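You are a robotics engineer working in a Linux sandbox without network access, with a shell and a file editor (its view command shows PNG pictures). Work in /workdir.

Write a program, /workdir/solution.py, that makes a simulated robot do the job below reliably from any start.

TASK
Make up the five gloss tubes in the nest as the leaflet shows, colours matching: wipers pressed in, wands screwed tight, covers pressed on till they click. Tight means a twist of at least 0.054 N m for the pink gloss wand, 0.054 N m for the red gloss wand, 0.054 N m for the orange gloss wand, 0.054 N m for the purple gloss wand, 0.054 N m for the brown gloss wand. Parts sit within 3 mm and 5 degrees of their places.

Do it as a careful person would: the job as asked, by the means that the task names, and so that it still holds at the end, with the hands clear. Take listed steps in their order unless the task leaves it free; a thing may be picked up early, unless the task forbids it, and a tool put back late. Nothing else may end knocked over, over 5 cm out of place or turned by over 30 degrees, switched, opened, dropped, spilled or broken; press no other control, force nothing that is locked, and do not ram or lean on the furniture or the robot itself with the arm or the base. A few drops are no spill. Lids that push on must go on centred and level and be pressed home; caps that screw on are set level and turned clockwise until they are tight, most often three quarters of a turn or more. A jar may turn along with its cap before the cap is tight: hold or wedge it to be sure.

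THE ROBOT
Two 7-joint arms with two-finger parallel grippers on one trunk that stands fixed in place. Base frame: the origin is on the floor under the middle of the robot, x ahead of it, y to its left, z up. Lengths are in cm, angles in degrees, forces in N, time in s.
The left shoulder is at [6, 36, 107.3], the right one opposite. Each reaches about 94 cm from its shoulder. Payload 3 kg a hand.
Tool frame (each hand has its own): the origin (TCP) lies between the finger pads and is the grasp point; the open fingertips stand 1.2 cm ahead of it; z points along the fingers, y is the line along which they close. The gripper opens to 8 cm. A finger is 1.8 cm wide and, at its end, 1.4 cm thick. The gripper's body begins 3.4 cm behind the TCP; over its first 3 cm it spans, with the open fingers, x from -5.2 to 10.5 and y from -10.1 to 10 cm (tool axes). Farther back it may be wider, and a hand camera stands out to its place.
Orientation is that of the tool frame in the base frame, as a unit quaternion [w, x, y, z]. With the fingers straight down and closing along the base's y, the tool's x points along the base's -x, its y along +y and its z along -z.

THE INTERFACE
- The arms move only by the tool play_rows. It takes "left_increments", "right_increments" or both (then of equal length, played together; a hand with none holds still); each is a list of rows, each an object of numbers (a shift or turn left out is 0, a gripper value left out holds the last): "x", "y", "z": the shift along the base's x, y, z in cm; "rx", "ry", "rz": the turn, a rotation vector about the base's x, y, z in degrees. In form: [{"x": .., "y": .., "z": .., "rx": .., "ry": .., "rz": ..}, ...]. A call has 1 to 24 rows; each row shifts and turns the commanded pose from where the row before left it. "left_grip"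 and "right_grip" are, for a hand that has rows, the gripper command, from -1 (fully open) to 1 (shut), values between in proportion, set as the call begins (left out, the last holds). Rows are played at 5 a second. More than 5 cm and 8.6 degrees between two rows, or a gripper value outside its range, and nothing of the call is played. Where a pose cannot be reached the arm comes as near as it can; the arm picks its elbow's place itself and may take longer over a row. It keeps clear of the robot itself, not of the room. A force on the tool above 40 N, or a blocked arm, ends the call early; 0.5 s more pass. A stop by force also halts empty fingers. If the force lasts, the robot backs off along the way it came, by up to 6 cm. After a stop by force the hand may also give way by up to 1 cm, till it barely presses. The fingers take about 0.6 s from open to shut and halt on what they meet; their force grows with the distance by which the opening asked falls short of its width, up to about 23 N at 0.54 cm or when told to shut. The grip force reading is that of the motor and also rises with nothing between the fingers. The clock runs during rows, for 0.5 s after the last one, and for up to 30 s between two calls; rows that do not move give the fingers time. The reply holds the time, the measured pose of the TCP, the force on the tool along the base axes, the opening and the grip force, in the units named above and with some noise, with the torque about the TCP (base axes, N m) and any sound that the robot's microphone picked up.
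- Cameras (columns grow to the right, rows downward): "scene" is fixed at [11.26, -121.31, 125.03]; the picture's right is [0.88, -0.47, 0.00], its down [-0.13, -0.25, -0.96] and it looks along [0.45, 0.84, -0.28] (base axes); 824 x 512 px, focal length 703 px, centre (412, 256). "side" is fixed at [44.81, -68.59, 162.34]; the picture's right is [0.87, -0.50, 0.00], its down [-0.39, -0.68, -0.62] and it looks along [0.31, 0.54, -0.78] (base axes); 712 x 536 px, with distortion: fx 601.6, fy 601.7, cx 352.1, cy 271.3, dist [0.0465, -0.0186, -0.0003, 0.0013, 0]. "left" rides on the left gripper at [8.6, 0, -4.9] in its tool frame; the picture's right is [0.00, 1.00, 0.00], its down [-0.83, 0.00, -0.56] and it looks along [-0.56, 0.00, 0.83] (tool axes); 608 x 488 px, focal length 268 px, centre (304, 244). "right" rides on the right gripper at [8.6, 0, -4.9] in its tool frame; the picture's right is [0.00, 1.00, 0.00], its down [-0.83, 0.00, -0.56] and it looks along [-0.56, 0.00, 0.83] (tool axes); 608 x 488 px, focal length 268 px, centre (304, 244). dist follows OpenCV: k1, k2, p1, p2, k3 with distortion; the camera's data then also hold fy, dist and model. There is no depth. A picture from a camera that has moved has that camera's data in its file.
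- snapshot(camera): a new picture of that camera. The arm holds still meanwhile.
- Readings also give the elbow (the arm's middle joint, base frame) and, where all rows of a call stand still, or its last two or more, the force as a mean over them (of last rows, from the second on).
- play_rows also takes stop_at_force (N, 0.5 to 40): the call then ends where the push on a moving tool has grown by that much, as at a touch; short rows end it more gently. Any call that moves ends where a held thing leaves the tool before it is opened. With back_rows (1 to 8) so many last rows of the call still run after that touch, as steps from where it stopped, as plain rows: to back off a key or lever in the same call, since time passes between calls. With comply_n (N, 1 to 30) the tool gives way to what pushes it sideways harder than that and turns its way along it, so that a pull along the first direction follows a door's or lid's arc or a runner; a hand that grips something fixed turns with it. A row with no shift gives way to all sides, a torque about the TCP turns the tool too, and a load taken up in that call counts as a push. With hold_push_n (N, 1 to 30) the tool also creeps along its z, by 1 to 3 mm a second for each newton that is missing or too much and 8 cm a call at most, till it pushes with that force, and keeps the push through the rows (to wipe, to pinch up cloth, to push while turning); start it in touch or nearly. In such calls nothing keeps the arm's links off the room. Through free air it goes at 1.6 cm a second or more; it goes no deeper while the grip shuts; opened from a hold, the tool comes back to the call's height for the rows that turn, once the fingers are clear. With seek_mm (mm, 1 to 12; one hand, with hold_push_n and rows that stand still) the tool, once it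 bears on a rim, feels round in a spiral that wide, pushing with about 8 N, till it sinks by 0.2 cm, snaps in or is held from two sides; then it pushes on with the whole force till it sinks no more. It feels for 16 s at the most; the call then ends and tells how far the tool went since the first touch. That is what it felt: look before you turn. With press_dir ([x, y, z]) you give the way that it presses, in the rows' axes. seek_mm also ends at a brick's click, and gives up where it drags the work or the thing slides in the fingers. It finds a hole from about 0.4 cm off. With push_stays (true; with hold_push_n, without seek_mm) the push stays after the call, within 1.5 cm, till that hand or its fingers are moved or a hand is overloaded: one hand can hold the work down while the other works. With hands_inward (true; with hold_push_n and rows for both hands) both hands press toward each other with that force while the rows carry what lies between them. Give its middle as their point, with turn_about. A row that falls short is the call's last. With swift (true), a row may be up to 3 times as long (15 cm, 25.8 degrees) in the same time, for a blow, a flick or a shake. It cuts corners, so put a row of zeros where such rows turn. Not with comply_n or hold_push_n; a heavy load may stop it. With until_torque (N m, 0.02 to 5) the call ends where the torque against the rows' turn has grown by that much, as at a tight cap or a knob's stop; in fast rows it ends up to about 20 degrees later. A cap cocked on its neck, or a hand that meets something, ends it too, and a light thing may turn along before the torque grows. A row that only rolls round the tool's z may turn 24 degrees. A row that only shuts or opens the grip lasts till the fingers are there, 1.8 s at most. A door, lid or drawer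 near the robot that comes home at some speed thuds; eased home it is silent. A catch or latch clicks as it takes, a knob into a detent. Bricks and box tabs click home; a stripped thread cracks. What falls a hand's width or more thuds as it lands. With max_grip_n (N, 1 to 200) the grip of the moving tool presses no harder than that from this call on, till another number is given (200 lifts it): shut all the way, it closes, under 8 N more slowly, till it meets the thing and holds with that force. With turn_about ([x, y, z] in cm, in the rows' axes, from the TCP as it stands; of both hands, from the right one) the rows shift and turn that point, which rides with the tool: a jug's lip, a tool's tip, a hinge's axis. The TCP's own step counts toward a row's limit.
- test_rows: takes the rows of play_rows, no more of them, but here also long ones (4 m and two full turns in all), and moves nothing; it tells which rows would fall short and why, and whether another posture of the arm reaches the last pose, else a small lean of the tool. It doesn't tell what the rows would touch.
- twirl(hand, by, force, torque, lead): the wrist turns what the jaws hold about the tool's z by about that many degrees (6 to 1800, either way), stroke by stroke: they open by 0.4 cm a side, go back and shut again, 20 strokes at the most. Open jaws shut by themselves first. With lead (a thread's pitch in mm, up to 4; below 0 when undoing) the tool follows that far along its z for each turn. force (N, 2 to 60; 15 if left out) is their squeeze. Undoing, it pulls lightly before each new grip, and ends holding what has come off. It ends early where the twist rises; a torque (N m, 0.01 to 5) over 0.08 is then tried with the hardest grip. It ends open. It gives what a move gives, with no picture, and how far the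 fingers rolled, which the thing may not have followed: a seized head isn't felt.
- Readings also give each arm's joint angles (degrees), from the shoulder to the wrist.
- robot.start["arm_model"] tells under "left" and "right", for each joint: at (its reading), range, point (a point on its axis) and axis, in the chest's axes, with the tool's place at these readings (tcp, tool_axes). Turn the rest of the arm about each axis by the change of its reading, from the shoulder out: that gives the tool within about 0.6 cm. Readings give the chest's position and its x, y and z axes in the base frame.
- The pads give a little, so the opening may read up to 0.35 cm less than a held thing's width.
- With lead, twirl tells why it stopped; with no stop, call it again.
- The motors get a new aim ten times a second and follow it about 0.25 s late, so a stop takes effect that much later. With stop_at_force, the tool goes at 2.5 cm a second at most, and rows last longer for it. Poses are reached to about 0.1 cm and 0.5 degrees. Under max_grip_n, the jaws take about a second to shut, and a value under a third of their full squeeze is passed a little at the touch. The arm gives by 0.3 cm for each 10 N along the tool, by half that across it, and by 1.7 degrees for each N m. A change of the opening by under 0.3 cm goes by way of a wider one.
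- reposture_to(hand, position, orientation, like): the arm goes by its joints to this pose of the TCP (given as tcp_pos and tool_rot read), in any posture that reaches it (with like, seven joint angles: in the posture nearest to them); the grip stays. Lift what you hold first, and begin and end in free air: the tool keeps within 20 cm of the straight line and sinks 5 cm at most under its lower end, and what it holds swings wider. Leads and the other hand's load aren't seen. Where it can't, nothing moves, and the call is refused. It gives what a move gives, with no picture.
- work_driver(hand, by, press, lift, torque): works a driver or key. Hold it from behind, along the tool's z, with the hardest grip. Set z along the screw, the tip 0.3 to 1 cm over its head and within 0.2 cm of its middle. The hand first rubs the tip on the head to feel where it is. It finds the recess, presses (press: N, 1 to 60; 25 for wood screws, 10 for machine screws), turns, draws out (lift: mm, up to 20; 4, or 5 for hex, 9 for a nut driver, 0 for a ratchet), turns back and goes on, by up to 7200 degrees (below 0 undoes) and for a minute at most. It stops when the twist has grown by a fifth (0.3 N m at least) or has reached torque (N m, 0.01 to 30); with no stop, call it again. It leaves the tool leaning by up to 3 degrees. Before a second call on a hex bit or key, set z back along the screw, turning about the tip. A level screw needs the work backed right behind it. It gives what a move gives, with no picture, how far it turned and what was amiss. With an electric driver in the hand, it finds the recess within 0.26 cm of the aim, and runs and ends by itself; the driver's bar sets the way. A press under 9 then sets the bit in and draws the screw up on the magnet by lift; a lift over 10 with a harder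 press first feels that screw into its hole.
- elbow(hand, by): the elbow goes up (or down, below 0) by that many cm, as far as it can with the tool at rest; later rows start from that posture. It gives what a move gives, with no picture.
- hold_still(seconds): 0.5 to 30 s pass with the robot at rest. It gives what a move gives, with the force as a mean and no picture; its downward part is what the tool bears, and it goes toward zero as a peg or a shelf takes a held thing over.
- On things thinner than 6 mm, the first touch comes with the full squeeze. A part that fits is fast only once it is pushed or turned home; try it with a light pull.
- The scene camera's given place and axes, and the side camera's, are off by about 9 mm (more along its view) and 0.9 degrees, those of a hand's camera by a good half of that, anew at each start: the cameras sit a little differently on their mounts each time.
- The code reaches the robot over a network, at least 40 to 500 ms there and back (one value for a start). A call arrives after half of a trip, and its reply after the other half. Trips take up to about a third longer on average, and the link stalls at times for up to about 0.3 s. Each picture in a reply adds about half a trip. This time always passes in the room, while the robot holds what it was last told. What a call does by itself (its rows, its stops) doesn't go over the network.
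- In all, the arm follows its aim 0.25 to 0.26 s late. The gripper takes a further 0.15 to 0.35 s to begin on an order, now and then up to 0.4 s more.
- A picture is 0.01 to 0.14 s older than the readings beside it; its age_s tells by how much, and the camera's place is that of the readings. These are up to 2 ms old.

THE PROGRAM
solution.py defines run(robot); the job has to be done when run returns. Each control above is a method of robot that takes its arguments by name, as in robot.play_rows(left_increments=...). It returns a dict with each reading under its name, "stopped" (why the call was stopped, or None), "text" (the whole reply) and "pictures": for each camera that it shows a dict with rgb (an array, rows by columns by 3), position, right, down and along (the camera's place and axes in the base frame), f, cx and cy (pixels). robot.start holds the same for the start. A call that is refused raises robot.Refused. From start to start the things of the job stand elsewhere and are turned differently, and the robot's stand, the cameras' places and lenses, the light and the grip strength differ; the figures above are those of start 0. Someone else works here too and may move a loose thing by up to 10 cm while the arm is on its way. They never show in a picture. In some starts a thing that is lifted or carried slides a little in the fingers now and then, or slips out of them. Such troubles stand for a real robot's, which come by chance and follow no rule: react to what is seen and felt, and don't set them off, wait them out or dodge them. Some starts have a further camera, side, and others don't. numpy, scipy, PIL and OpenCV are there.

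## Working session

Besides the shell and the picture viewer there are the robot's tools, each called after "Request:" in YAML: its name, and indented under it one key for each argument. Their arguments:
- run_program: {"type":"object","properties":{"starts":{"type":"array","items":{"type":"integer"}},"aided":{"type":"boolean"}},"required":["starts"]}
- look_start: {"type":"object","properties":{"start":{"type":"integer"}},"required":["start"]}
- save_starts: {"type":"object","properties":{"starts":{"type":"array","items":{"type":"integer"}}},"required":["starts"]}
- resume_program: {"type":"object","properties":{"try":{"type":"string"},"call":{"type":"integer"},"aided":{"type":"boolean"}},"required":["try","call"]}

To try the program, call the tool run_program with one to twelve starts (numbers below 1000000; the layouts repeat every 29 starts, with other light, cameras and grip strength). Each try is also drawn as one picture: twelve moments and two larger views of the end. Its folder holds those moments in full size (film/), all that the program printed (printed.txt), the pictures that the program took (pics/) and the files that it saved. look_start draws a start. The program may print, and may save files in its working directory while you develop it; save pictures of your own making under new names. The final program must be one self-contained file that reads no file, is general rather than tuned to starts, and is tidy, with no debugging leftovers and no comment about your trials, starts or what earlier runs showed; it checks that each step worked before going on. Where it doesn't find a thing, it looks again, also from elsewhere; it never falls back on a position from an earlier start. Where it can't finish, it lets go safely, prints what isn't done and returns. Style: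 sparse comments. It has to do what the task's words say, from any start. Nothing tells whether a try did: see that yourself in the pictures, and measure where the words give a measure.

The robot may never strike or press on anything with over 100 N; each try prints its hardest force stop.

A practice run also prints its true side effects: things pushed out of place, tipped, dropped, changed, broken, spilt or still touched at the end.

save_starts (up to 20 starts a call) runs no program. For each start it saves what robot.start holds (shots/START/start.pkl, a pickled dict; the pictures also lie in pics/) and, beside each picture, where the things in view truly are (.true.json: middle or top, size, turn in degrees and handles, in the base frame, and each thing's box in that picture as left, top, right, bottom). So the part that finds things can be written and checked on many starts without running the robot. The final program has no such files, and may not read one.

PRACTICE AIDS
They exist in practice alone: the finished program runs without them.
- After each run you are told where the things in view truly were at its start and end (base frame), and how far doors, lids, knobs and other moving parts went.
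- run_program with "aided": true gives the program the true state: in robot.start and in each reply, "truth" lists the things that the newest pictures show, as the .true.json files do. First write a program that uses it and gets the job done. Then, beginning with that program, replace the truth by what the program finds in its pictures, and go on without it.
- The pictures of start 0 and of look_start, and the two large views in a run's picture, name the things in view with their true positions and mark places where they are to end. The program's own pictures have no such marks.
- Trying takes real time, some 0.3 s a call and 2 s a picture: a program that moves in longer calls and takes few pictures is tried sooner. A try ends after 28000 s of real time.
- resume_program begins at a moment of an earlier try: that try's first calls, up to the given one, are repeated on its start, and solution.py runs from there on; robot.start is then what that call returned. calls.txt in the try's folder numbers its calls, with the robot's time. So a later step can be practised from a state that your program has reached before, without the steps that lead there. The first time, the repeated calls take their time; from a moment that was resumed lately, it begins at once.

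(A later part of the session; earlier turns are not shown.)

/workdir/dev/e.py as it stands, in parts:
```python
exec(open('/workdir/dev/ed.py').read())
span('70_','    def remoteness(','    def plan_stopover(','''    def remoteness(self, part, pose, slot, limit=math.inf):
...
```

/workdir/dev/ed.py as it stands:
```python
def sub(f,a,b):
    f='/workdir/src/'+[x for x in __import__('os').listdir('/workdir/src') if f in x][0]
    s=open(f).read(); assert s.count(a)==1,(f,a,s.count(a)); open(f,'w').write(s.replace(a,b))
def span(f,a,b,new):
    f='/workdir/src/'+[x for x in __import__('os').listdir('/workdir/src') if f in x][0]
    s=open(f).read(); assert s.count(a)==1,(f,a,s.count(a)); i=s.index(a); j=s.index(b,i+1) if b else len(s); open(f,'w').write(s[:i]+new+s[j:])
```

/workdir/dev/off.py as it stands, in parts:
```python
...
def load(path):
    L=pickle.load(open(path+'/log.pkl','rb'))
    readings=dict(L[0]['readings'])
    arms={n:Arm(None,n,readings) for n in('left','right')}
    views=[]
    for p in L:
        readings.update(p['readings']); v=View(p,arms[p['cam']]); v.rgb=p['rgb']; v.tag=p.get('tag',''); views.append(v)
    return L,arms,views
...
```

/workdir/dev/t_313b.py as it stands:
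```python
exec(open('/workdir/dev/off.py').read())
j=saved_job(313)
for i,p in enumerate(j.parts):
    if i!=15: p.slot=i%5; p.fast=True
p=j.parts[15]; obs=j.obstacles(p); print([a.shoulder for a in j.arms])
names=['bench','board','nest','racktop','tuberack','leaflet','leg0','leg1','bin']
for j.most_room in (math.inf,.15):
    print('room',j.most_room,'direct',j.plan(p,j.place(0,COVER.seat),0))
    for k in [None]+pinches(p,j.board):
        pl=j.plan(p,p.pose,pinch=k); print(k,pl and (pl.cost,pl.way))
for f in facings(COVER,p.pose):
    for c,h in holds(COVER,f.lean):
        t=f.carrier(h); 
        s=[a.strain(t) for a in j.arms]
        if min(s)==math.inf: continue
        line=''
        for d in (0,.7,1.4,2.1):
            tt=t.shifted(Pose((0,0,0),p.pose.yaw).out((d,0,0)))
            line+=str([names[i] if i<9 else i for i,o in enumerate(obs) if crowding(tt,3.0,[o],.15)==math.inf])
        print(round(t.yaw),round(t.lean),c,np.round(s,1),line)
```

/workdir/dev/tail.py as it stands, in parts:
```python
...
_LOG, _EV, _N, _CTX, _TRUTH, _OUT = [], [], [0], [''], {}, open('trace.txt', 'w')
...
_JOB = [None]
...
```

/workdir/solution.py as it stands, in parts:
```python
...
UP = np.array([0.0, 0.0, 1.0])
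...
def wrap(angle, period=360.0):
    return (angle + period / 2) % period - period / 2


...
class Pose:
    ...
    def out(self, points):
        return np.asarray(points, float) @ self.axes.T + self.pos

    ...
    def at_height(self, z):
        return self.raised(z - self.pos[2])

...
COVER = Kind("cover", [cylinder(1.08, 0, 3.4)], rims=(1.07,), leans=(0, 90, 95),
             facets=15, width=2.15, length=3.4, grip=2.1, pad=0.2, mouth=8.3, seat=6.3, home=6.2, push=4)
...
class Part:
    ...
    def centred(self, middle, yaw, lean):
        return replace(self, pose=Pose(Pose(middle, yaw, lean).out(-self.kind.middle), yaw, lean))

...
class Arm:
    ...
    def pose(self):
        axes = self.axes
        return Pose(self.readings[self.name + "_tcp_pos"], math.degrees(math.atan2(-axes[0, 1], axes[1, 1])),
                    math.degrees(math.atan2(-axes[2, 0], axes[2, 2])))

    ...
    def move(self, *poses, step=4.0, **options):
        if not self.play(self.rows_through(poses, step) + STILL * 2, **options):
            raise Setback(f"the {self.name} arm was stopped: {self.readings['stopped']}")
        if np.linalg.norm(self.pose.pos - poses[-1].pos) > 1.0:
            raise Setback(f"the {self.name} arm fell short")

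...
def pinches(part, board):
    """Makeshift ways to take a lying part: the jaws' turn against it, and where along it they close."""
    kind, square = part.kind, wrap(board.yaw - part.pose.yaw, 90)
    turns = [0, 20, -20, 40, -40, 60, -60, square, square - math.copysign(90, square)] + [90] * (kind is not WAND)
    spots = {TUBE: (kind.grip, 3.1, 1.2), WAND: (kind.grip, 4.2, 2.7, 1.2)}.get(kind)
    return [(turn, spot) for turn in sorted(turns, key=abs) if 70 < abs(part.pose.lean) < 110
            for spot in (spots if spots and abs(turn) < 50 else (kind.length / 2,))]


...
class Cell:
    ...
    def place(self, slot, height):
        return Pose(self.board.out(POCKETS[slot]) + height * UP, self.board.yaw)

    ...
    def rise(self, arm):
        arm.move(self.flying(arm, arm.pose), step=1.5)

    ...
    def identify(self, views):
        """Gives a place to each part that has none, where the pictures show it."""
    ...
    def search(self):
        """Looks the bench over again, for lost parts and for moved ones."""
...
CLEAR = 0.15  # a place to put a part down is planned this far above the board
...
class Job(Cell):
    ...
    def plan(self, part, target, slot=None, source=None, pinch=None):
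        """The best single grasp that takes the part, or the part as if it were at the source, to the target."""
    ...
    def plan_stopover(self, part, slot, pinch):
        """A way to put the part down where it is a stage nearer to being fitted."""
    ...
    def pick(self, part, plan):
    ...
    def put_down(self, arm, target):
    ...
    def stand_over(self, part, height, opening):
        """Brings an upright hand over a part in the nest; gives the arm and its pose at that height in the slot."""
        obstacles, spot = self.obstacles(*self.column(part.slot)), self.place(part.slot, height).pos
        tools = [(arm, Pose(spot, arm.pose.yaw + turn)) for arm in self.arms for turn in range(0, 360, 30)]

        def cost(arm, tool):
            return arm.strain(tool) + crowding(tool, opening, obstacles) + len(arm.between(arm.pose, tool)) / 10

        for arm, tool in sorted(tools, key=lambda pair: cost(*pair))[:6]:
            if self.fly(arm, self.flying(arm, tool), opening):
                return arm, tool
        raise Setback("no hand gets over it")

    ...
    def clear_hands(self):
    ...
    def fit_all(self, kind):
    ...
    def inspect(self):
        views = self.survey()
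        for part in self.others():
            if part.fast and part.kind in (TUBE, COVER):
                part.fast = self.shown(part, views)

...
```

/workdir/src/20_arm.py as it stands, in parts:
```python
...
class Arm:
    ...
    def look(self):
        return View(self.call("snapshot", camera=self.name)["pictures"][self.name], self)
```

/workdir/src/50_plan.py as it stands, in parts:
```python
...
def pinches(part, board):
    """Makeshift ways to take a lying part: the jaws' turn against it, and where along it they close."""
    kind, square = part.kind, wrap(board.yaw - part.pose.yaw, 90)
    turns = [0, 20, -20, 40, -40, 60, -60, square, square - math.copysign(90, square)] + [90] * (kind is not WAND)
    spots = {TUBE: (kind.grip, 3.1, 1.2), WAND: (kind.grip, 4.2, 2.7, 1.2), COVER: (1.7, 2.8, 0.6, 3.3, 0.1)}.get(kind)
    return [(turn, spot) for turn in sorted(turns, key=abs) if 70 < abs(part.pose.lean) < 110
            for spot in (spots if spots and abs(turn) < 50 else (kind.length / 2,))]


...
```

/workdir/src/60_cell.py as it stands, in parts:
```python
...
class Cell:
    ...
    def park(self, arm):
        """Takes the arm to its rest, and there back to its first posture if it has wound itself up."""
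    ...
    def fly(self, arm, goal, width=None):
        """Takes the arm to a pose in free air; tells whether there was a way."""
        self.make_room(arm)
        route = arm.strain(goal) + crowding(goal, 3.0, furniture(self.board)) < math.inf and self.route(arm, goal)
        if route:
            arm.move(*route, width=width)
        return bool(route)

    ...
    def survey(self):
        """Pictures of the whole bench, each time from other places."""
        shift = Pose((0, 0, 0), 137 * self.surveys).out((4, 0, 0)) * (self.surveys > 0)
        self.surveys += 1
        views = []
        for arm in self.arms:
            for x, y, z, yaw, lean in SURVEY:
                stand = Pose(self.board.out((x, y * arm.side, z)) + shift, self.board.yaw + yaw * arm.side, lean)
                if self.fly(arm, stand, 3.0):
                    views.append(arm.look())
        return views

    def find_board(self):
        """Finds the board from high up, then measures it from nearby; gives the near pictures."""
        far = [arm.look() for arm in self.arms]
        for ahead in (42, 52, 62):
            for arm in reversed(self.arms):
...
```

```bash
cd /workdir && tail -32 runs/039_start307/calls.txt | tr '\n' ';'; cat runs/039_start307/printed.txt; python - <<'E'
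exec(open('/workdir/dev/ed.py').read())
sub('50_plan','COVER: (1.7, 2.8, 0.6, 3.3, 0.1)','COVER: (1.7, 3.0, 0.4)')
sub('60_cell','''                if self.fly(arm, stand, 3.0):
                    views.append(arm.look())
        return views

    def find_board''','''                try:
                    if self.fly(arm, stand, 3.0):
                        views.append(arm.look())
                except Setback:
                    self.park(arm)
        return views

    def find_board''')
E
python dev/endpics.py 039 -5 90,380 160,608 3; cat dev/endpics.py
```

```text
955 1716.3 s snapshot;956 1716.4 s test_rows;957 1719.0 s play_rows;958 1719.0 s snapshot;959 1719.1 s test_rows;960 1721.9 s play_rows;961 1722.0 s snapshot;962 1722.2 s test_rows;963 1725.0 s play_rows;964 1725.0 s snapshot;965 1725.1 s test_rows;966 1728.9 s play_rows;967 1729.0 s snapshot;968 1729.1 s test_rows;969 1732.3 s play_rows;970 1732.3 s snapshot;971 1732.5 s test_rows;972 1735.8 s play_rows;973 1735.9 s snapshot;974 1736.0 s test_rows;975 1738.6 s play_rows;976 1738.7 s snapshot;977 1738.8 s test_rows;978 1744.2 s play_rows;979 1744.9 s play_rows;980 1745.0 s test_rows;981 1747.6 s play_rows;982 1747.7 s snapshot;983 1747.8 s test_rows;984 1750.3 s play_rows;985 1750.4 s test_rows;986 1752.6 s play_rows;purple wiper: the fingers met something
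Stopped: Setback('the right arm fell short')
All five tubes are made up.
import glob,json,sys,re,cv2,numpy as np
def pics(run):
    F=sorted(glob.glob(f'/workdir/runs/{run}/pics/*.json'),key=lambda f:int(re.search(r'/(\d+)_\w+\.json',f)[1]))
    return [(int(re.search(r'/(\d+)_\w+\.json',f)[1]),f[:-5]+'.png',json.load(open(f))) for f in F]
def proj(c,p):
    d=np.subtract(p,c['position']); z=d@c['along']; return np.array([d@c['right']/z*c['f']+c['cx'],d@c['down']/z*c['f']+c['cy']]),z
if __name__=='__main__':
    ims=[]
    for r in sorted(glob.glob(f'/workdir/runs/{sys.argv[1]}_*')):
        r=r.split('/')[-1]; P=pics(r)[-16:]
        n,f,c=P[int(sys.argv[2])]; im=cv2.imread(f)[slice(*eval(sys.argv[3])),slice(*eval(sys.argv[4]))].copy()
        cv2.putText(im,r[9:],(5,20),0,.7,(0,255,255),2); ims.append(im)
    k=int(sys.argv[5]); ims+=[0*ims[0]]*(-len(ims)%k)
    cv2.imwrite('/workdir/view/end.png',np.vstack([np.hstack(ims[i:i+k]) for i in range(0,len(ims),k)]))
```

View /workdir/view/end.png

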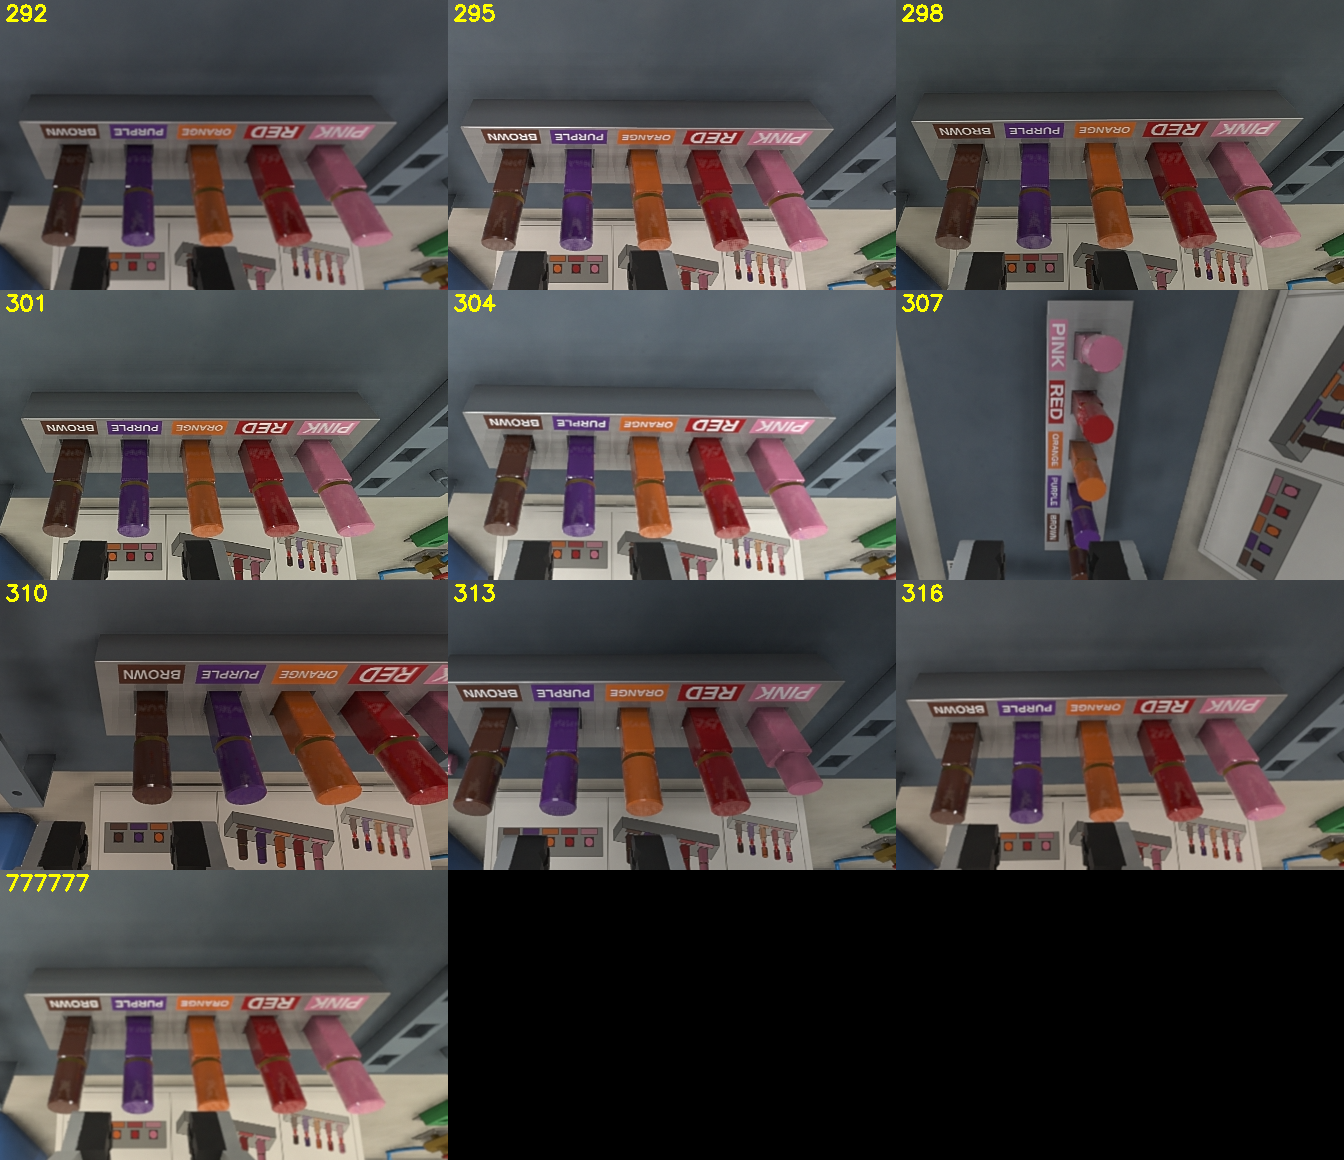

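```bash
cd /workdir && python - <<'E'
import pickle,json,numpy as np
st=pickle.load(open('shots/313/start.pkl','rb'))
am=json.dumps(st['arm_model'],default=lambda a:np.asarray(a).tolist())
open('dev/r313_tail.py','w').write('''

_AM = '''+am+'''
def _work(self):
    _JOB[0] = self
    a = self.arms[1]; a.look(); print('at resume', a.pose.pos, a.opening, _TRUTH.get('pink cover'))
    views = self.find_board()
    for i, p in enumerate(self.parts):
        if i != 15: p.slot = i % 5; p.pose = self.place(p.slot, p.kind.home); p.fast = True
    self.identify(views)
    self.fit_all(COVER)
    self.inspect()
_run2 = run
def run(robot):
    robot.start.setdefault('arm_model', _AM)
    _run2(robot)
''')
E
cp solution.py /tmp/solution_039.py; cat src/*.py dev/tail.py dev/r313_tail.py > solution.py
```

```text
(no output)
```

Request:
resume_program:
  try: "039_start313"
  call: 831
  aided: true

```text
start 313: the program crashed; ended at 1730 s after 0 calls; force stops 0; side effects: none; picture: runs/041_start313/film.png
truly, at the start (base frame, cm): pink gloss tube middle [79.6, 9.9, 79.6], turned -159.0 degrees; red gloss tube middle [49.7, 26.9, 79.6], turned -94.0 degrees; orange gloss tube middle [56.3, 2.6, 79.6], turned 149.0 degrees; purple gloss tube middle [58.1, 8.3, 79.6], turned 143.0 degrees; brown gloss tube middle [82.7, 21.2, 78.7], turned -177.0 degrees; wiper middle [55.5, 28.5, 77.7], turned 90.0 degrees; pink gloss wand middle [70.5, -22.5, 80.2], turned 90.0 degrees; pink cover middle [78.5, -11.3, 77.6], turned -80.0 degrees; wiper middle [60.5, 28.5, 77.7], turned 90.0 degrees; red gloss wand middle [55.5, -22.5, 80.2], turned 90.0 degrees; red cover middle [74.4, -6.4, 77.6], turned -9.0 degrees; wiper middle [65.5, 28.5, 77.7],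 turned 90.0 degrees; orange gloss wand middle [75.5, -22.5, 80.2], turned 90.0 degrees; orange cover middle [59.1, -28.5, 77.6], turned -170.0 degrees; wiper middle [70.5, 28.5, 77.7], turned 90.0 degrees; purple gloss wand middle [60.5, -22.5, 80.2], turned 90.0 degrees
truly, at the end (base frame, cm): pink gloss tube middle [67.5, 9.0, 80.4], turned 88.0 degrees; red gloss tube middle [67.5, 4.0, 80.4], turned -91.0 degrees; orange gloss tube middle [67.5, -0.9, 80.4], turned 180.0 degrees; purple gloss tube middle [67.5, -6.0, 80.4], turned 179.0 degrees; brown gloss tube middle [67.5, -10.9, 80.4], turned 90.0 degrees; wiper middle [67.5, -10.9, 83.7], turned 90.0 degrees; pink gloss wand middle [67.5, 9.0, 81.2], turned 103.0 degrees; pink cover middle [76.4, -20.4, 77.0], turned -10.0 degrees; wiper middle [67.5, -6.0, 83.7], turned 89.0 degrees; red gloss wand middle [67.5, 4.0, 81.2], turned 164.0 degrees; red cover middle [67.5, 4.0, 84.6], turned -117.0 degrees; wiper middle [67.5, -0.9, 83.7], turned 89.0 degrees; orange gloss wand middle [67.5, -0.9, 81.2], turned 167.0 degrees; orange cover middle [67.5, -0.9, 84.6], turned 176.0 degrees; wiper middle [67.5, 4.0, 83.7], turned 89.0 degrees; purple gloss wand middle [67.5, -6.0, 81.2], turned 119.0 degrees
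k (most recent call last):
  File "<frozen runpy>", line 203, in _run_module_as_main
  File "<frozen runpy>", line 88, in _run_code
          ~~~~~~~~~~~~~~^^^^^^^^^^^^^^^
  File "<frozen runpy>", line 294, in run_path
  File "<frozen runpy>", line 98, in _run_module_code
  File "<frozen runpy>", line 88, in _run_code
  File "solution.py", line 1676, in <module>
    _AM = {"left": {"at": [7.19, -11.7, 5.3, 134.47, 1.28, 57.18, 11.71], "range": [[-164.0, 164.0], [-99.0, 99.0], [-164.0, 164.0], [6.0, 174.0], [-164.0, 164.0], [-33.0, 179.0], [-209.0, 119.0]], "point": [[6.0, 36.0, 0.0], [6.0, 36.0, 0.0], [-0.36, 36.8, 30.94], [7.53, 35.04, 32.61], [43.47, 27.42, 18.73], [43.47, 27.42, 18.73], [52.09, 25.63, 8.03]], "axis": [[0.0, 0.0, -1.0], [0.1252, 0.9921, 0.0], [0.2012, -0.0254, -0.9792], [0.2144, 0.9766, 0.0187], [-0.823, 0.1703, 0.5419], [0.2026, 0.9793, 0.0], [0.0, 0.0, 1.0]], "slides": [false, false, false, false, false, false, false], "tcp": [52.09, 25.63, -1.97], "tool_axes": [[-1.0, -0.0004, 0.0], [-0.0004, 1.0, 0.0], [0.0, 0.0, -1.0]]}, "right": {"at": [11.38, -15.28, 8.88, 133.99, 2.67, 61.14, 18.64], "range": [[-164.0, 164.0], [-99.0, 99.0], [-164.0, 164.0], [6.0, 174.0], [-164.0, 164.0], [-33.0, 179.0], [-209.0, 119.0]], "point": [[6.0, -36.0, 0.0], [6.0, -36.0, 0.0], [-2.17, -37.64, 30.48], [5.29, -34.84, 32.63], [40.8, -22.44, 21.32], [40.8, -22.44, 21.32], [49.14, -19.62, 10.62]], "axis": [[0.0, 0.0, 1.0], [-0.1974, 0.9803, 0.0], [-0.2584, -0.052, 0.9646], [-0.341, 0.9392, -0.0407], [0.8298, 0.2804, -0.4826], [-0.32, 0.9474, 0.0002], [0.0001, 0.0002, -1.0]], "slides": [false, false, false, false, false, false, false], "tcp": [49.14, -19.62, 0.62], "tool_axes": [[-1.0, -0.0004, -0.0001], [-0.0004, 1.0, 0.0002], [0.0001, 0.0002, -1.0]]}}
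                                                                                                                                                                                                                                                                                                                                                                                                                                                                                                                                                           ^^^^^
NameError: name 'false' is not defined. Did you mean: 'False'?
```

```bash
cd /workdir && sed -i 's/false/False/g' dev/r313_tail.py && cat src/*.py dev/tail.py dev/r313_tail.py > solution.py && (cd /tmp && python -c "
import runpy; runpy.run_path('/workdir/solution.py'); print('ok')")
```

```text
ok
```

Request:
resume_program:
  try: "039_start313"
  call: 831
  aided: true

```text
start 313: the program ran to its end; ended at 1734 s after 4 calls; force stops 0; side effects: none; picture: runs/042_start313/film.png
truly, at the start (base frame, cm): pink gloss tube middle [79.6, 9.9, 79.6], turned -159.0 degrees; red gloss tube middle [49.7, 26.9, 79.6], turned -94.0 degrees; orange gloss tube middle [56.3, 2.6, 79.6], turned 149.0 degrees; purple gloss tube middle [58.1, 8.3, 79.6], turned 143.0 degrees; brown gloss tube middle [82.7, 21.2, 78.7], turned -177.0 degrees; wiper middle [55.5, 28.5, 77.7], turned 90.0 degrees; pink gloss wand middle [70.5, -22.5, 80.2], turned 90.0 degrees; pink cover middle [78.5, -11.3, 77.6], turned -80.0 degrees; wiper middle [60.5, 28.5, 77.7], turned 90.0 degrees; red gloss wand middle [55.5, -22.5, 80.2], turned 90.0 degrees; red cover middle [74.4, -6.4, 77.6], turned -9.0 degrees; wiper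 middle [65.5, 28.5, 77.7], turned 90.0 degrees; orange gloss wand middle [75.5, -22.5, 80.2], turned 90.0 degrees; orange cover middle [59.1, -28.5, 77.6], turned -170.0 degrees; wiper middle [70.5, 28.5, 77.7], turned 90.0 degrees; purple gloss wand middle [60.5, -22.5, 80.2], turned 90.0 degrees
truly, at the end (base frame, cm): pink gloss tube middle [67.5, 9.0, 80.4], turned 88.0 degrees; red gloss tube middle [67.5, 4.0, 80.4], turned -91.0 degrees; orange gloss tube middle [67.5, -0.9, 80.4], turned 180.0 degrees; purple gloss tube middle [67.5, -6.0, 80.4], turned 179.0 degrees; brown gloss tube middle [67.5, -10.9, 80.4], turned 90.0 degrees; pink gloss wand middle [67.5, 9.0, 81.2], turned 103.0 degrees; pink cover middle [76.4, -20.4, 77.0], turned -10.0 degrees; red cover middle [67.5, 4.0, 84.6], turned -117.0 degrees; orange cover middle [67.5, -0.9, 84.6], turned 176.0 degrees; purple cover middle [67.5, -6.0, 84.6], turned 165.0 degrees; brown cover middle [67.5, -10.9, 84.6], turned 26.0 degrees; sample set leaflet middle [95.0, 3.0, 88.3], turned -90.0 degrees; tube nest middle [67.5, -1.0, 77.5], turned -90.0 degrees; sample kit board middle [65.5, -1.0, 78.4], turned -90.0 degrees
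at resume [ 78.57 -11.27  78.21] 3.01 {'name': 'pink cover', 'centre': [76.4, -20.4, 77.0], 'size': [2.2, 2.2, 3.4], 'yaw': -10.0, 'tilt': 90, 'foot_top_z': [75.6, 78.4]}
Stopped: Setback('the right arm fell short')
Not done: pink tube, pink wiper, pink wand, pink cover, red tube, red wiper, red wand, red cover, orange tube, orange wiper, orange wand, orange cover, purple tube, purple wiper, purple wand, purple cover, brown tube, brown wiper, brown wand, brown cover.
fast 00000 cpu 0
```

```bash
cd /workdir && sed -i 's/^    views = self.find_board()/    a.move(a.pose.at_height(92), Pose((60, -25, 100), a.pose.yaw))\n    views = self.find_board()/' dev/r313_tail.py && cat src/*.py dev/tail.py dev/r313_tail.py > solution.py && tail -16 solution.py | cut -c1-150
```

```text
_AM = {"left": {"at": [7.19, -11.7, 5.3, 134.47, 1.28, 57.18, 11.71], "range": [[-164.0, 164.0], [-99.0, 99.0], [-164.0, 164.0], [6.0, 174.0], [-164.0
def _work(self):
    _JOB[0] = self
    a = self.arms[1]; a.look(); print('at resume', a.pose.pos, a.opening, _TRUTH.get('pink cover'))
    a.move(a.pose.at_height(92), Pose((60, -25, 100), a.pose.yaw))
    views = self.find_board()
    for i, p in enumerate(self.parts):
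        if i != 15: p.slot = i % 5; p.pose = self.place(p.slot, p.kind.home); p.fast = True
    self.identify(views)
    self.fit_all(COVER)
    self.inspect()
_run2 = run
def run(robot):
    robot.start.setdefault('arm_model', _AM)
    _run2(robot)
```

Request:
resume_program:
  try: "039_start313"
  call: 831
  aided: true

```text
start 313: the program ran to its end; ended at 1768 s after 29 calls; force stops 0; side effects: none; picture: runs/043_start313/film.png
truly, at the start (base frame, cm): pink gloss tube middle [79.6, 9.9, 79.6], turned -159.0 degrees; red gloss tube middle [49.7, 26.9, 79.6], turned -94.0 degrees; orange gloss tube middle [56.3, 2.6, 79.6], turned 149.0 degrees; purple gloss tube middle [58.1, 8.3, 79.6], turned 143.0 degrees; brown gloss tube middle [82.7, 21.2, 78.7], turned -177.0 degrees; wiper middle [55.5, 28.5, 77.7], turned 90.0 degrees; pink gloss wand middle [70.5, -22.5, 80.2], turned 90.0 degrees; pink cover middle [78.5, -11.3, 77.6], turned -80.0 degrees; wiper middle [60.5, 28.5, 77.7], turned 90.0 degrees; red gloss wand middle [55.5, -22.5, 80.2], turned 90.0 degrees; red cover middle [74.4, -6.4, 77.6], turned -9.0 degrees; wiper middle [65.5, 28.5, 77.7], turned 90.0 degrees; orange gloss wand middle [75.5, -22.5, 80.2], turned 90.0 degrees; orange cover middle [59.1, -28.5, 77.6], turned -170.0 degrees; wiper middle [70.5, 28.5, 77.7], turned 90.0 degrees; purple gloss wand middle [60.5, -22.5, 80.2], turned 90.0 degrees
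truly, at the end (base frame, cm): pink gloss tube middle [67.5, 9.0, 80.4], turned 88.0 degrees; red gloss tube middle [67.5, 4.0, 80.4], turned -91.0 degrees; orange gloss tube middle [67.5, -0.9, 80.4], turned 180.0 degrees; purple gloss tube middle [67.5, -6.0, 80.4], turned 179.0 degrees; brown gloss tube middle [67.5, -10.9, 80.4], turned 90.0 degrees; pink gloss wand middle [67.5, 9.0, 81.2], turned 103.0 degrees; pink cover middle [76.4, -20.4, 77.0], turned -10.0 degrees; red cover middle [67.5, 4.0, 84.6], turned -117.0 degrees; orange cover middle [67.5, -0.9, 84.6], turned 176.0 degrees; purple cover middle [67.5, -6.0, 84.6], turned 165.0 degrees; brown cover middle [67.5, -10.9, 84.6], turned 26.0 degrees; batch press trigger middle [76.3, 72.3, 78.5], slid to -0.0 (shut 0.0, open 0.3); batch press air lever middle [103.5, 52.0, 79.4], turned to 0.0 degrees (shut 90.0, open 0.0)
truly, parts that move: batch press trigger slides from 0 (shut) to 3 (open) mm: -0 at the start, -0 to -0 on the way, -0 at the end; batch press air lever turns from 90 (shut) to 0 (open) degrees: 0 at the start, 0 to 0 on the way, 0 at the end
at resume [ 78.57 -11.27  78.21] 3.01 {'name': 'pink cover', 'centre': [76.4, -20.4, 77.0], 'size': [2.2, 2.2, 3.4], 'yaw': -10.0, 'tilt': 90, 'foot_top_z': [75.6, 78.4]}
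Stopped: KeyError('tilt')
['centre'], t['centre'])).max() > .25 or abs(o['tilt'] - t['tilt']) > 4):
                                                                                                   ~^^^^^^^^
KeyError: 'tilt'

fast 00000 cpu 1
```

```bash
cd /workdir && sed -i "s/abs(o\['tilt'\] - t\['tilt'\])/abs(o.get('tilt', 0) - t.get('tilt', 0))/" dev/tail.py && cat src/*.py dev/tail.py dev/r313_tail.py > solution.py && grep -c "o.get('tilt'" solution.py
```

```text
1
```

Request:
resume_program:
  try: "039_start313"
  call: 831
  aided: true

```text
start 313: the program ran to its end; ended at 2299 s after 365 calls; force stops 0; side effects: none; picture: runs/044_start313/film.png
truly, at the start (base frame, cm): pink gloss tube middle [79.6, 9.9, 79.6], turned -159.0 degrees; red gloss tube middle [49.7, 26.9, 79.6], turned -94.0 degrees; orange gloss tube middle [56.3, 2.6, 79.6], turned 149.0 degrees; purple gloss tube middle [58.1, 8.3, 79.6], turned 143.0 degrees; brown gloss tube middle [82.7, 21.2, 78.7], turned -177.0 degrees; wiper middle [55.5, 28.5, 77.7], turned 90.0 degrees; pink gloss wand middle [70.5, -22.5, 80.2], turned 90.0 degrees; pink cover middle [78.5, -11.3, 77.6], turned -80.0 degrees; wiper middle [60.5, 28.5, 77.7], turned 90.0 degrees; red gloss wand middle [55.5, -22.5, 80.2], turned 90.0 degrees; red cover middle [74.4, -6.4, 77.6], turned -9.0 degrees; wiper middle [65.5, 28.5, 77.7], turned 90.0 degrees; orange gloss wand middle [75.5, -22.5, 80.2], turned 90.0 degrees; orange cover middle [59.1, -28.5, 77.6], turned -170.0 degrees; wiper middle [70.5, 28.5, 77.7], turned 90.0 degrees; purple gloss wand middle [60.5, -22.5, 80.2], turned 90.0 degrees
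truly, at the end (base frame, cm): pink gloss tube middle [67.5, 9.0, 80.4], turned 88.0 degrees; red gloss tube middle [67.5, 4.0, 80.4], turned -91.0 degrees; orange gloss tube middle [67.5, -0.9, 80.4], turned 180.0 degrees; purple gloss tube middle [67.5, -6.0, 80.4], turned 179.0 degrees; brown gloss tube middle [67.5, -10.9, 80.4], turned 90.0 degrees; pink cover middle [67.5, 9.0, 84.6], turned 135.0 degrees; red cover middle [67.5, 4.0, 84.6], turned -117.0 degrees; orange cover middle [67.5, -0.9, 84.6], turned 176.0 degrees; purple cover middle [67.5, -6.0, 84.6], turned 165.0 degrees; brown cover middle [67.5, -10.9, 84.6], turned 26.0 degrees
truly, parts that move: batch press trigger slides from 0 (shut) to 3 (open) mm: -0 at the start, -0 to -0 on the way, -0 at the end; batch press air lever turns from 90 (shut) to 0 (open) degrees: 0 at the start, 0 to 0 on the way, 0 at the end; left staking pin slides from 0 (shut) to 6 (open) mm: -0 at the start, -0 to -0 on the way, -0 at the end
at resume [ 78.57 -11.27  78.21] 3.01 {'name': 'pink cover', 'centre': [76.4, -20.4, 77.0], 'size': [2.2, 2.2, 3.4], 'yaw': -10.0, 'tilt': 90, 'foot_top_z': [75.6, 78.4]}
pink cover: no hand can get at it
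pink cover: no hand can get at it
All five tubes are made up.
fast 44444 cpu 15
```

```bash
cd /workdir && grep -E "^[>!=]" runs/044_start313/trace.txt | cut -c1-200 | grep -v -E "survey|identify|search|stopover" | head -30; cat > dev/skew_tail.py <<'E'
def _work(self):
    global holds
    _JOB[0] = self
    a = self.arms[1]
    a.move(a.pose.at_height(92), Pose((60, -25, 100), a.pose.yaw))
    views = self.find_board()
    for i, p in enumerate(self.parts):
        if i != 15: p.slot = i % 5; p.pose = self.place(p.slot, p.kind.home); p.fast = True
    self.identify(views); p = self.parts[15]
    self.most_room = 0.15
    pl = next(filter(None, (self.plan(p, p.centred(self.board.out((-9, -4, 1.08 + CLEAR)), 60, 90).pose, pinch=k) for k in pinches(p, self.board))))
    self.pick(p, pl); self.put_down(pl.arm, pl.target)
    _holds = holds
    for turn, spot, tl in ((20, 3.0, 0), (40, 3.0, 0), (-48, 0.4, 0), (48, 3.0, 45), (-40, 0.4, 45), (30, 3.0, 45), (-30, 0.4, 45), (48, 3.0, 10)):
        p.pose = None
        vs = []
        for dx, dy, yaw in ((0, 0, 0), (5, 5, 40), (5, -5, -20), (-4, 0, 90)):
            if self.fly(a, Pose(self.board.out((-9 + dx, -4 + dy, 15)), yaw), 3.0): vs.append(a.look())
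        self.identify(vs)
        if not p.pose: self.search()
        holds = lambda kind, lean: [(c, h) for c, h in _holds(kind, lean) if abs(wrap(lean - h.lean)) == tl]
        pls = [self.plan(p, p.centred(self.board.out((-9, -4, 1.08 + CLEAR)), y - turn, 90).pose, pinch=(turn, spot)) for y in (0, 90, 180, 270)]
        pls = [x for x in pls if x]
        if not pls: print(turn, spot, tl, 'no plan'); continue
        pl = min(pls, key=lambda x: x.cost); before = dict(_TRUTH['pink cover'])
        try:
            self.pick(p, pl); o = pl.arm.opening; self.put_down(pl.arm, pl.target); print(turn, spot, tl, 'ok', o, pl.held.out(COVER.grip * UP), pl.held.lean)
        except Setback as e:
            self.rise(pl.arm); pl.arm.look(); t = _TRUTH['pink cover']
            print(turn, spot, tl, e, before['centre'], before['yaw'], t['centre'], t['yaw'], pl.held.out(COVER.grip * UP), pl.held.lean); self.clear_hands()
E
cat src/*.py dev/tail.py dev/r313_tail.py dev/skew_tail.py > solution.py
```

```text
>find_board  
= pink cover [ 10.58 -21.2    1.09] 80 90
!choose 0 False: no hand can get at it
!choose 0 True: no hand can get at it
>pick pink cover right skew 10 cost 8.9 from [ 76.62 -18.67  77.52] 90 10 to [52.71 -5.01 77.66] 190 10
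=measure pink cover True agree 0.95 at [ 76.06 -22.12  76.96] 80.0 90.0 moved [-0.03  0.01  0.01] 0.2 err [-0.05 -0.04 -0.04]
>put_down  
= pink cover [-9.18 -3.5   1.09] 183 90
>pick pink cover left skew None cost 11.4 from [54.06 -4.52 77.7 ] 183 45 to [67.14  9.72 85.24] 300 -45
=measure pink cover True agree 0.88 at [56.36 -4.41 76.96] 183.1 90.0 moved [0.03 0.01 0.  ] 0.4 err [ 0.07 -0.   -0.04]
>insert pink cover 0 left skew None cost 11.4 from [54.06 -4.52 77.7 ] 183 45 to [67.14  9.72 85.24] 300 -45
>press pink cover 8 
=press 0.05
>inspect  
```

Request:
resume_program:
  try: "039_start313"
  call: 831
  aided: true

```text
start 313: the program ran to its end; ended at 1822 s after 63 calls; force stops 0; side effects: none; picture: runs/045_start313/film.png
truly, at the start (base frame, cm): pink gloss tube middle [79.6, 9.9, 79.6], turned -159.0 degrees; red gloss tube middle [49.7, 26.9, 79.6], turned -94.0 degrees; orange gloss tube middle [56.3, 2.6, 79.6], turned 149.0 degrees; purple gloss tube middle [58.1, 8.3, 79.6], turned 143.0 degrees; brown gloss tube middle [82.7, 21.2, 78.7], turned -177.0 degrees; wiper middle [55.5, 28.5, 77.7], turned 90.0 degrees; pink gloss wand middle [70.5, -22.5, 80.2], turned 90.0 degrees; pink cover middle [78.5, -11.3, 77.6], turned -80.0 degrees; wiper middle [60.5, 28.5, 77.7], turned 90.0 degrees; red gloss wand middle [55.5, -22.5, 80.2], turned 90.0 degrees; red cover middle [74.4, -6.4, 77.6], turned -9.0 degrees; wiper middle [65.5, 28.5, 77.7], turned 90.0 degrees; orange gloss wand middle [75.5, -22.5, 80.2], turned 90.0 degrees; orange cover middle [59.1, -28.5, 77.6], turned -170.0 degrees; wiper middle [70.5, 28.5, 77.7], turned 90.0 degrees; purple gloss wand middle [60.5, -22.5, 80.2], turned 90.0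 degrees
truly, at the end (base frame, cm): pink gloss tube middle [67.5, 9.0, 80.4], turned 88.0 degrees; red gloss tube middle [67.5, 4.0, 80.4], turned -91.0 degrees; orange gloss tube middle [67.5, -0.9, 80.4], turned 180.0 degrees; purple gloss tube middle [67.5, -6.0, 80.4], turned 179.0 degrees; brown gloss tube middle [67.5, -10.9, 80.4], turned 90.0 degrees; pink gloss wand middle [67.5, 9.0, 81.2], turned 103.0 degrees; pink cover middle [76.4, -20.4, 77.0], turned -10.0 degrees; red cover middle [67.5, 4.0, 84.6], turned -117.0 degrees; orange cover middle [67.5, -0.9, 84.6], turned 176.0 degrees; purple cover middle [67.5, -6.0, 84.6], turned 165.0 degrees; brown cover middle [67.5, -10.9, 84.6], turned 26.0 degrees
truly, parts that move: batch press trigger slides from 0 (shut) to 3 (open) mm: -0 at the start, -0 to -0 on the way, -0 at the end; batch press air lever turns from 90 (shut) to 0 (open) degrees: 0 at the start, 0 to 0 on the way, 0 at the end
Stopped: StopIteration()
Not done: pink cover.
fast 34444 cpu 4
```

```bash
cd /workdir && python - <<'E'
s=open('dev/skew_tail.py').read()
a=s.index('    pl = next(filter'); b=s.index('\n',a)
s=s[:a]+'    pl = next(filter(None, (self.plan_stopover(p, 0, k) for k in pinches(p, self.board))))'+s[b:]
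s=s.replace('(-9, -4, 1.08 + CLEAR)','(-10, 0, 1.08 + CLEAR)').replace('(0, 90, 180, 270)','range(0, 360, 30)')
open('dev/skew_tail.py','w').write(s)
E
cat src/*.py dev/tail.py dev/r313_tail.py dev/skew_tail.py > solution.py
```

```text
(no output)
```

Request:
resume_program:
  try: "039_start313"
  call: 831
  aided: true

```text
start 313: the program ran to its end; ended at 2245 s after 305 calls; force stops 0; side effects: none; picture: runs/046_start313/film.png
truly, at the start (base frame, cm): pink gloss tube middle [79.6, 9.9, 79.6], turned -159.0 degrees; red gloss tube middle [49.7, 26.9, 79.6], turned -94.0 degrees; orange gloss tube middle [56.3, 2.6, 79.6], turned 149.0 degrees; purple gloss tube middle [58.1, 8.3, 79.6], turned 143.0 degrees; brown gloss tube middle [82.7, 21.2, 78.7], turned -177.0 degrees; wiper middle [55.5, 28.5, 77.7], turned 90.0 degrees; pink gloss wand middle [70.5, -22.5, 80.2], turned 90.0 degrees; pink cover middle [78.5, -11.3, 77.6], turned -80.0 degrees; wiper middle [60.5, 28.5, 77.7], turned 90.0 degrees; red gloss wand middle [55.5, -22.5, 80.2], turned 90.0 degrees; red cover middle [74.4, -6.4, 77.6], turned -9.0 degrees; wiper middle [65.5, 28.5, 77.7], turned 90.0 degrees; orange gloss wand middle [75.5, -22.5, 80.2], turned 90.0 degrees; orange cover middle [59.1, -28.5, 77.6], turned -170.0 degrees; wiper middle [70.5, 28.5, 77.7], turned 90.0 degrees; purple gloss wand middle [60.5, -22.5, 80.2], turned 90.0 degrees
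truly, at the end (base frame, cm): pink gloss tube middle [67.5, 9.0, 80.4], turned 88.0 degrees; red gloss tube middle [67.5, 4.0, 80.4], turned -91.0 degrees; orange gloss tube middle [67.5, -0.9, 80.4], turned 180.0 degrees; purple gloss tube middle [67.5, -6.0, 80.4], turned 179.0 degrees; brown gloss tube middle [67.5, -10.9, 80.4], turned 90.0 degrees; pink gloss wand middle [67.5, 9.0, 81.2], turned 103.0 degrees; pink cover middle [48.2, 6.6, 76.1], turned -172.0 degrees; red cover middle [67.5, 4.0, 84.6], turned -117.0 degrees; orange cover middle [67.5, -0.9, 84.6], turned 176.0 degrees; purple cover middle [67.5, -6.0, 84.6], turned 165.0 degrees; brown cover middle [67.5, -10.9, 84.6], turned 26.0 degrees
truly, parts that move: batch press trigger slides from 0 (shut) to 3 (open) mm: -0 at the start, -0 to -0 on the way, -0 at the end; batch press air lever turns from 90 (shut) to 0 (open) degrees: 0 at the start, 0 to 0 on the way, 0 at the end
20 3.0 0 ok 2.21 [ 0.4   0.   -0.65] -90.97733806829427
40 3.0 0 the fingers did not close on it [55.6, -0.7, 77.0] -40.0 [54.3, 1.0, 77.0] 148.0 [-0.4   0.   -0.65] 90.90184294732165
-48 0.4 0 the fingers did not close on it [54.3, 1.0, 77.0] 148.0 [50.4, 3.5, 77.0] -32.0 [-0.4   0.   -0.65] -89.41479491056833
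48 3.0 45 the fingers did not close on it [50.4, 3.5, 77.0] -32.0 [48.2, 6.6, 76.1] -172.0 [ 0.4   0.   -0.65] -133.5056452010752
-40 0.4 45 no plan
30 3.0 45 no plan
-30 0.4 45 no plan
48 3.0 10 no plan
Not done: pink cover.
fast 34444 cpu 27
```

```bash
cd /workdir && python - <<'E'
exec(open('/workdir/dev/ed.py').read())
sub('50_plan','''    return [(turn, spot) for turn in sorted''','''    most = 25 if kind is COVER else 50  # off its middle, a greater turn squeezes the part away
    return [(turn, spot) for turn in sorted''')
sub('50_plan','spots and abs(turn) < 50','spots and abs(turn) < most')
E
cat src/*.py > solution.py; diff /tmp/solution_039.py solution.py; python -m pyflakes solution.py 2>&1 | head; python -c "import runpy; runpy.run_path('solution.py')"; python dev/t_313b.py | grep -E "^\(" | grep -v "None$"; md5sum solution.py; cp -r src /tmp/src_047; python dev/endpics.py 038 -5 90,380 160,608 3
```

```text
929c929,930
<     spots = {TUBE: (kind.grip, 3.1, 1.2), WAND: (kind.grip, 4.2, 2.7, 1.2)}.get(kind)
---
>     spots = {TUBE: (kind.grip, 3.1, 1.2), WAND: (kind.grip, 4.2, 2.7, 1.2), COVER: (1.7, 3.0, 0.4)}.get(kind)
>     most = 25 if kind is COVER else 50  # off its middle, a greater turn squeezes the part away
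931c932
<             for spot in (spots if spots and abs(turn) < 50 else (kind.length / 2,))]
---
>             for spot in (spots if spots and abs(turn) < most else (kind.length / 2,))]
1134,1135c1135,1139
<                 if self.fly(arm, stand, 3.0):
<                     views.append(arm.look())
---
>                 try:
>                     if self.fly(arm, stand, 3.0):
>                         views.append(arm.look())
>                 except Setback:
>                     self.park(arm)
python3.13: No module named pyflakes
(10.14555997255826, 3.0) (np.float64(9.932892175455809), array([-0. ,  2.1,  0. ]))
(20, 3.0) (np.float64(12.926597933255461), array([-0.36,  2.07,  0.  ]))
e7c611e337a32483e7a4cad83b4d1944  solution.py
```

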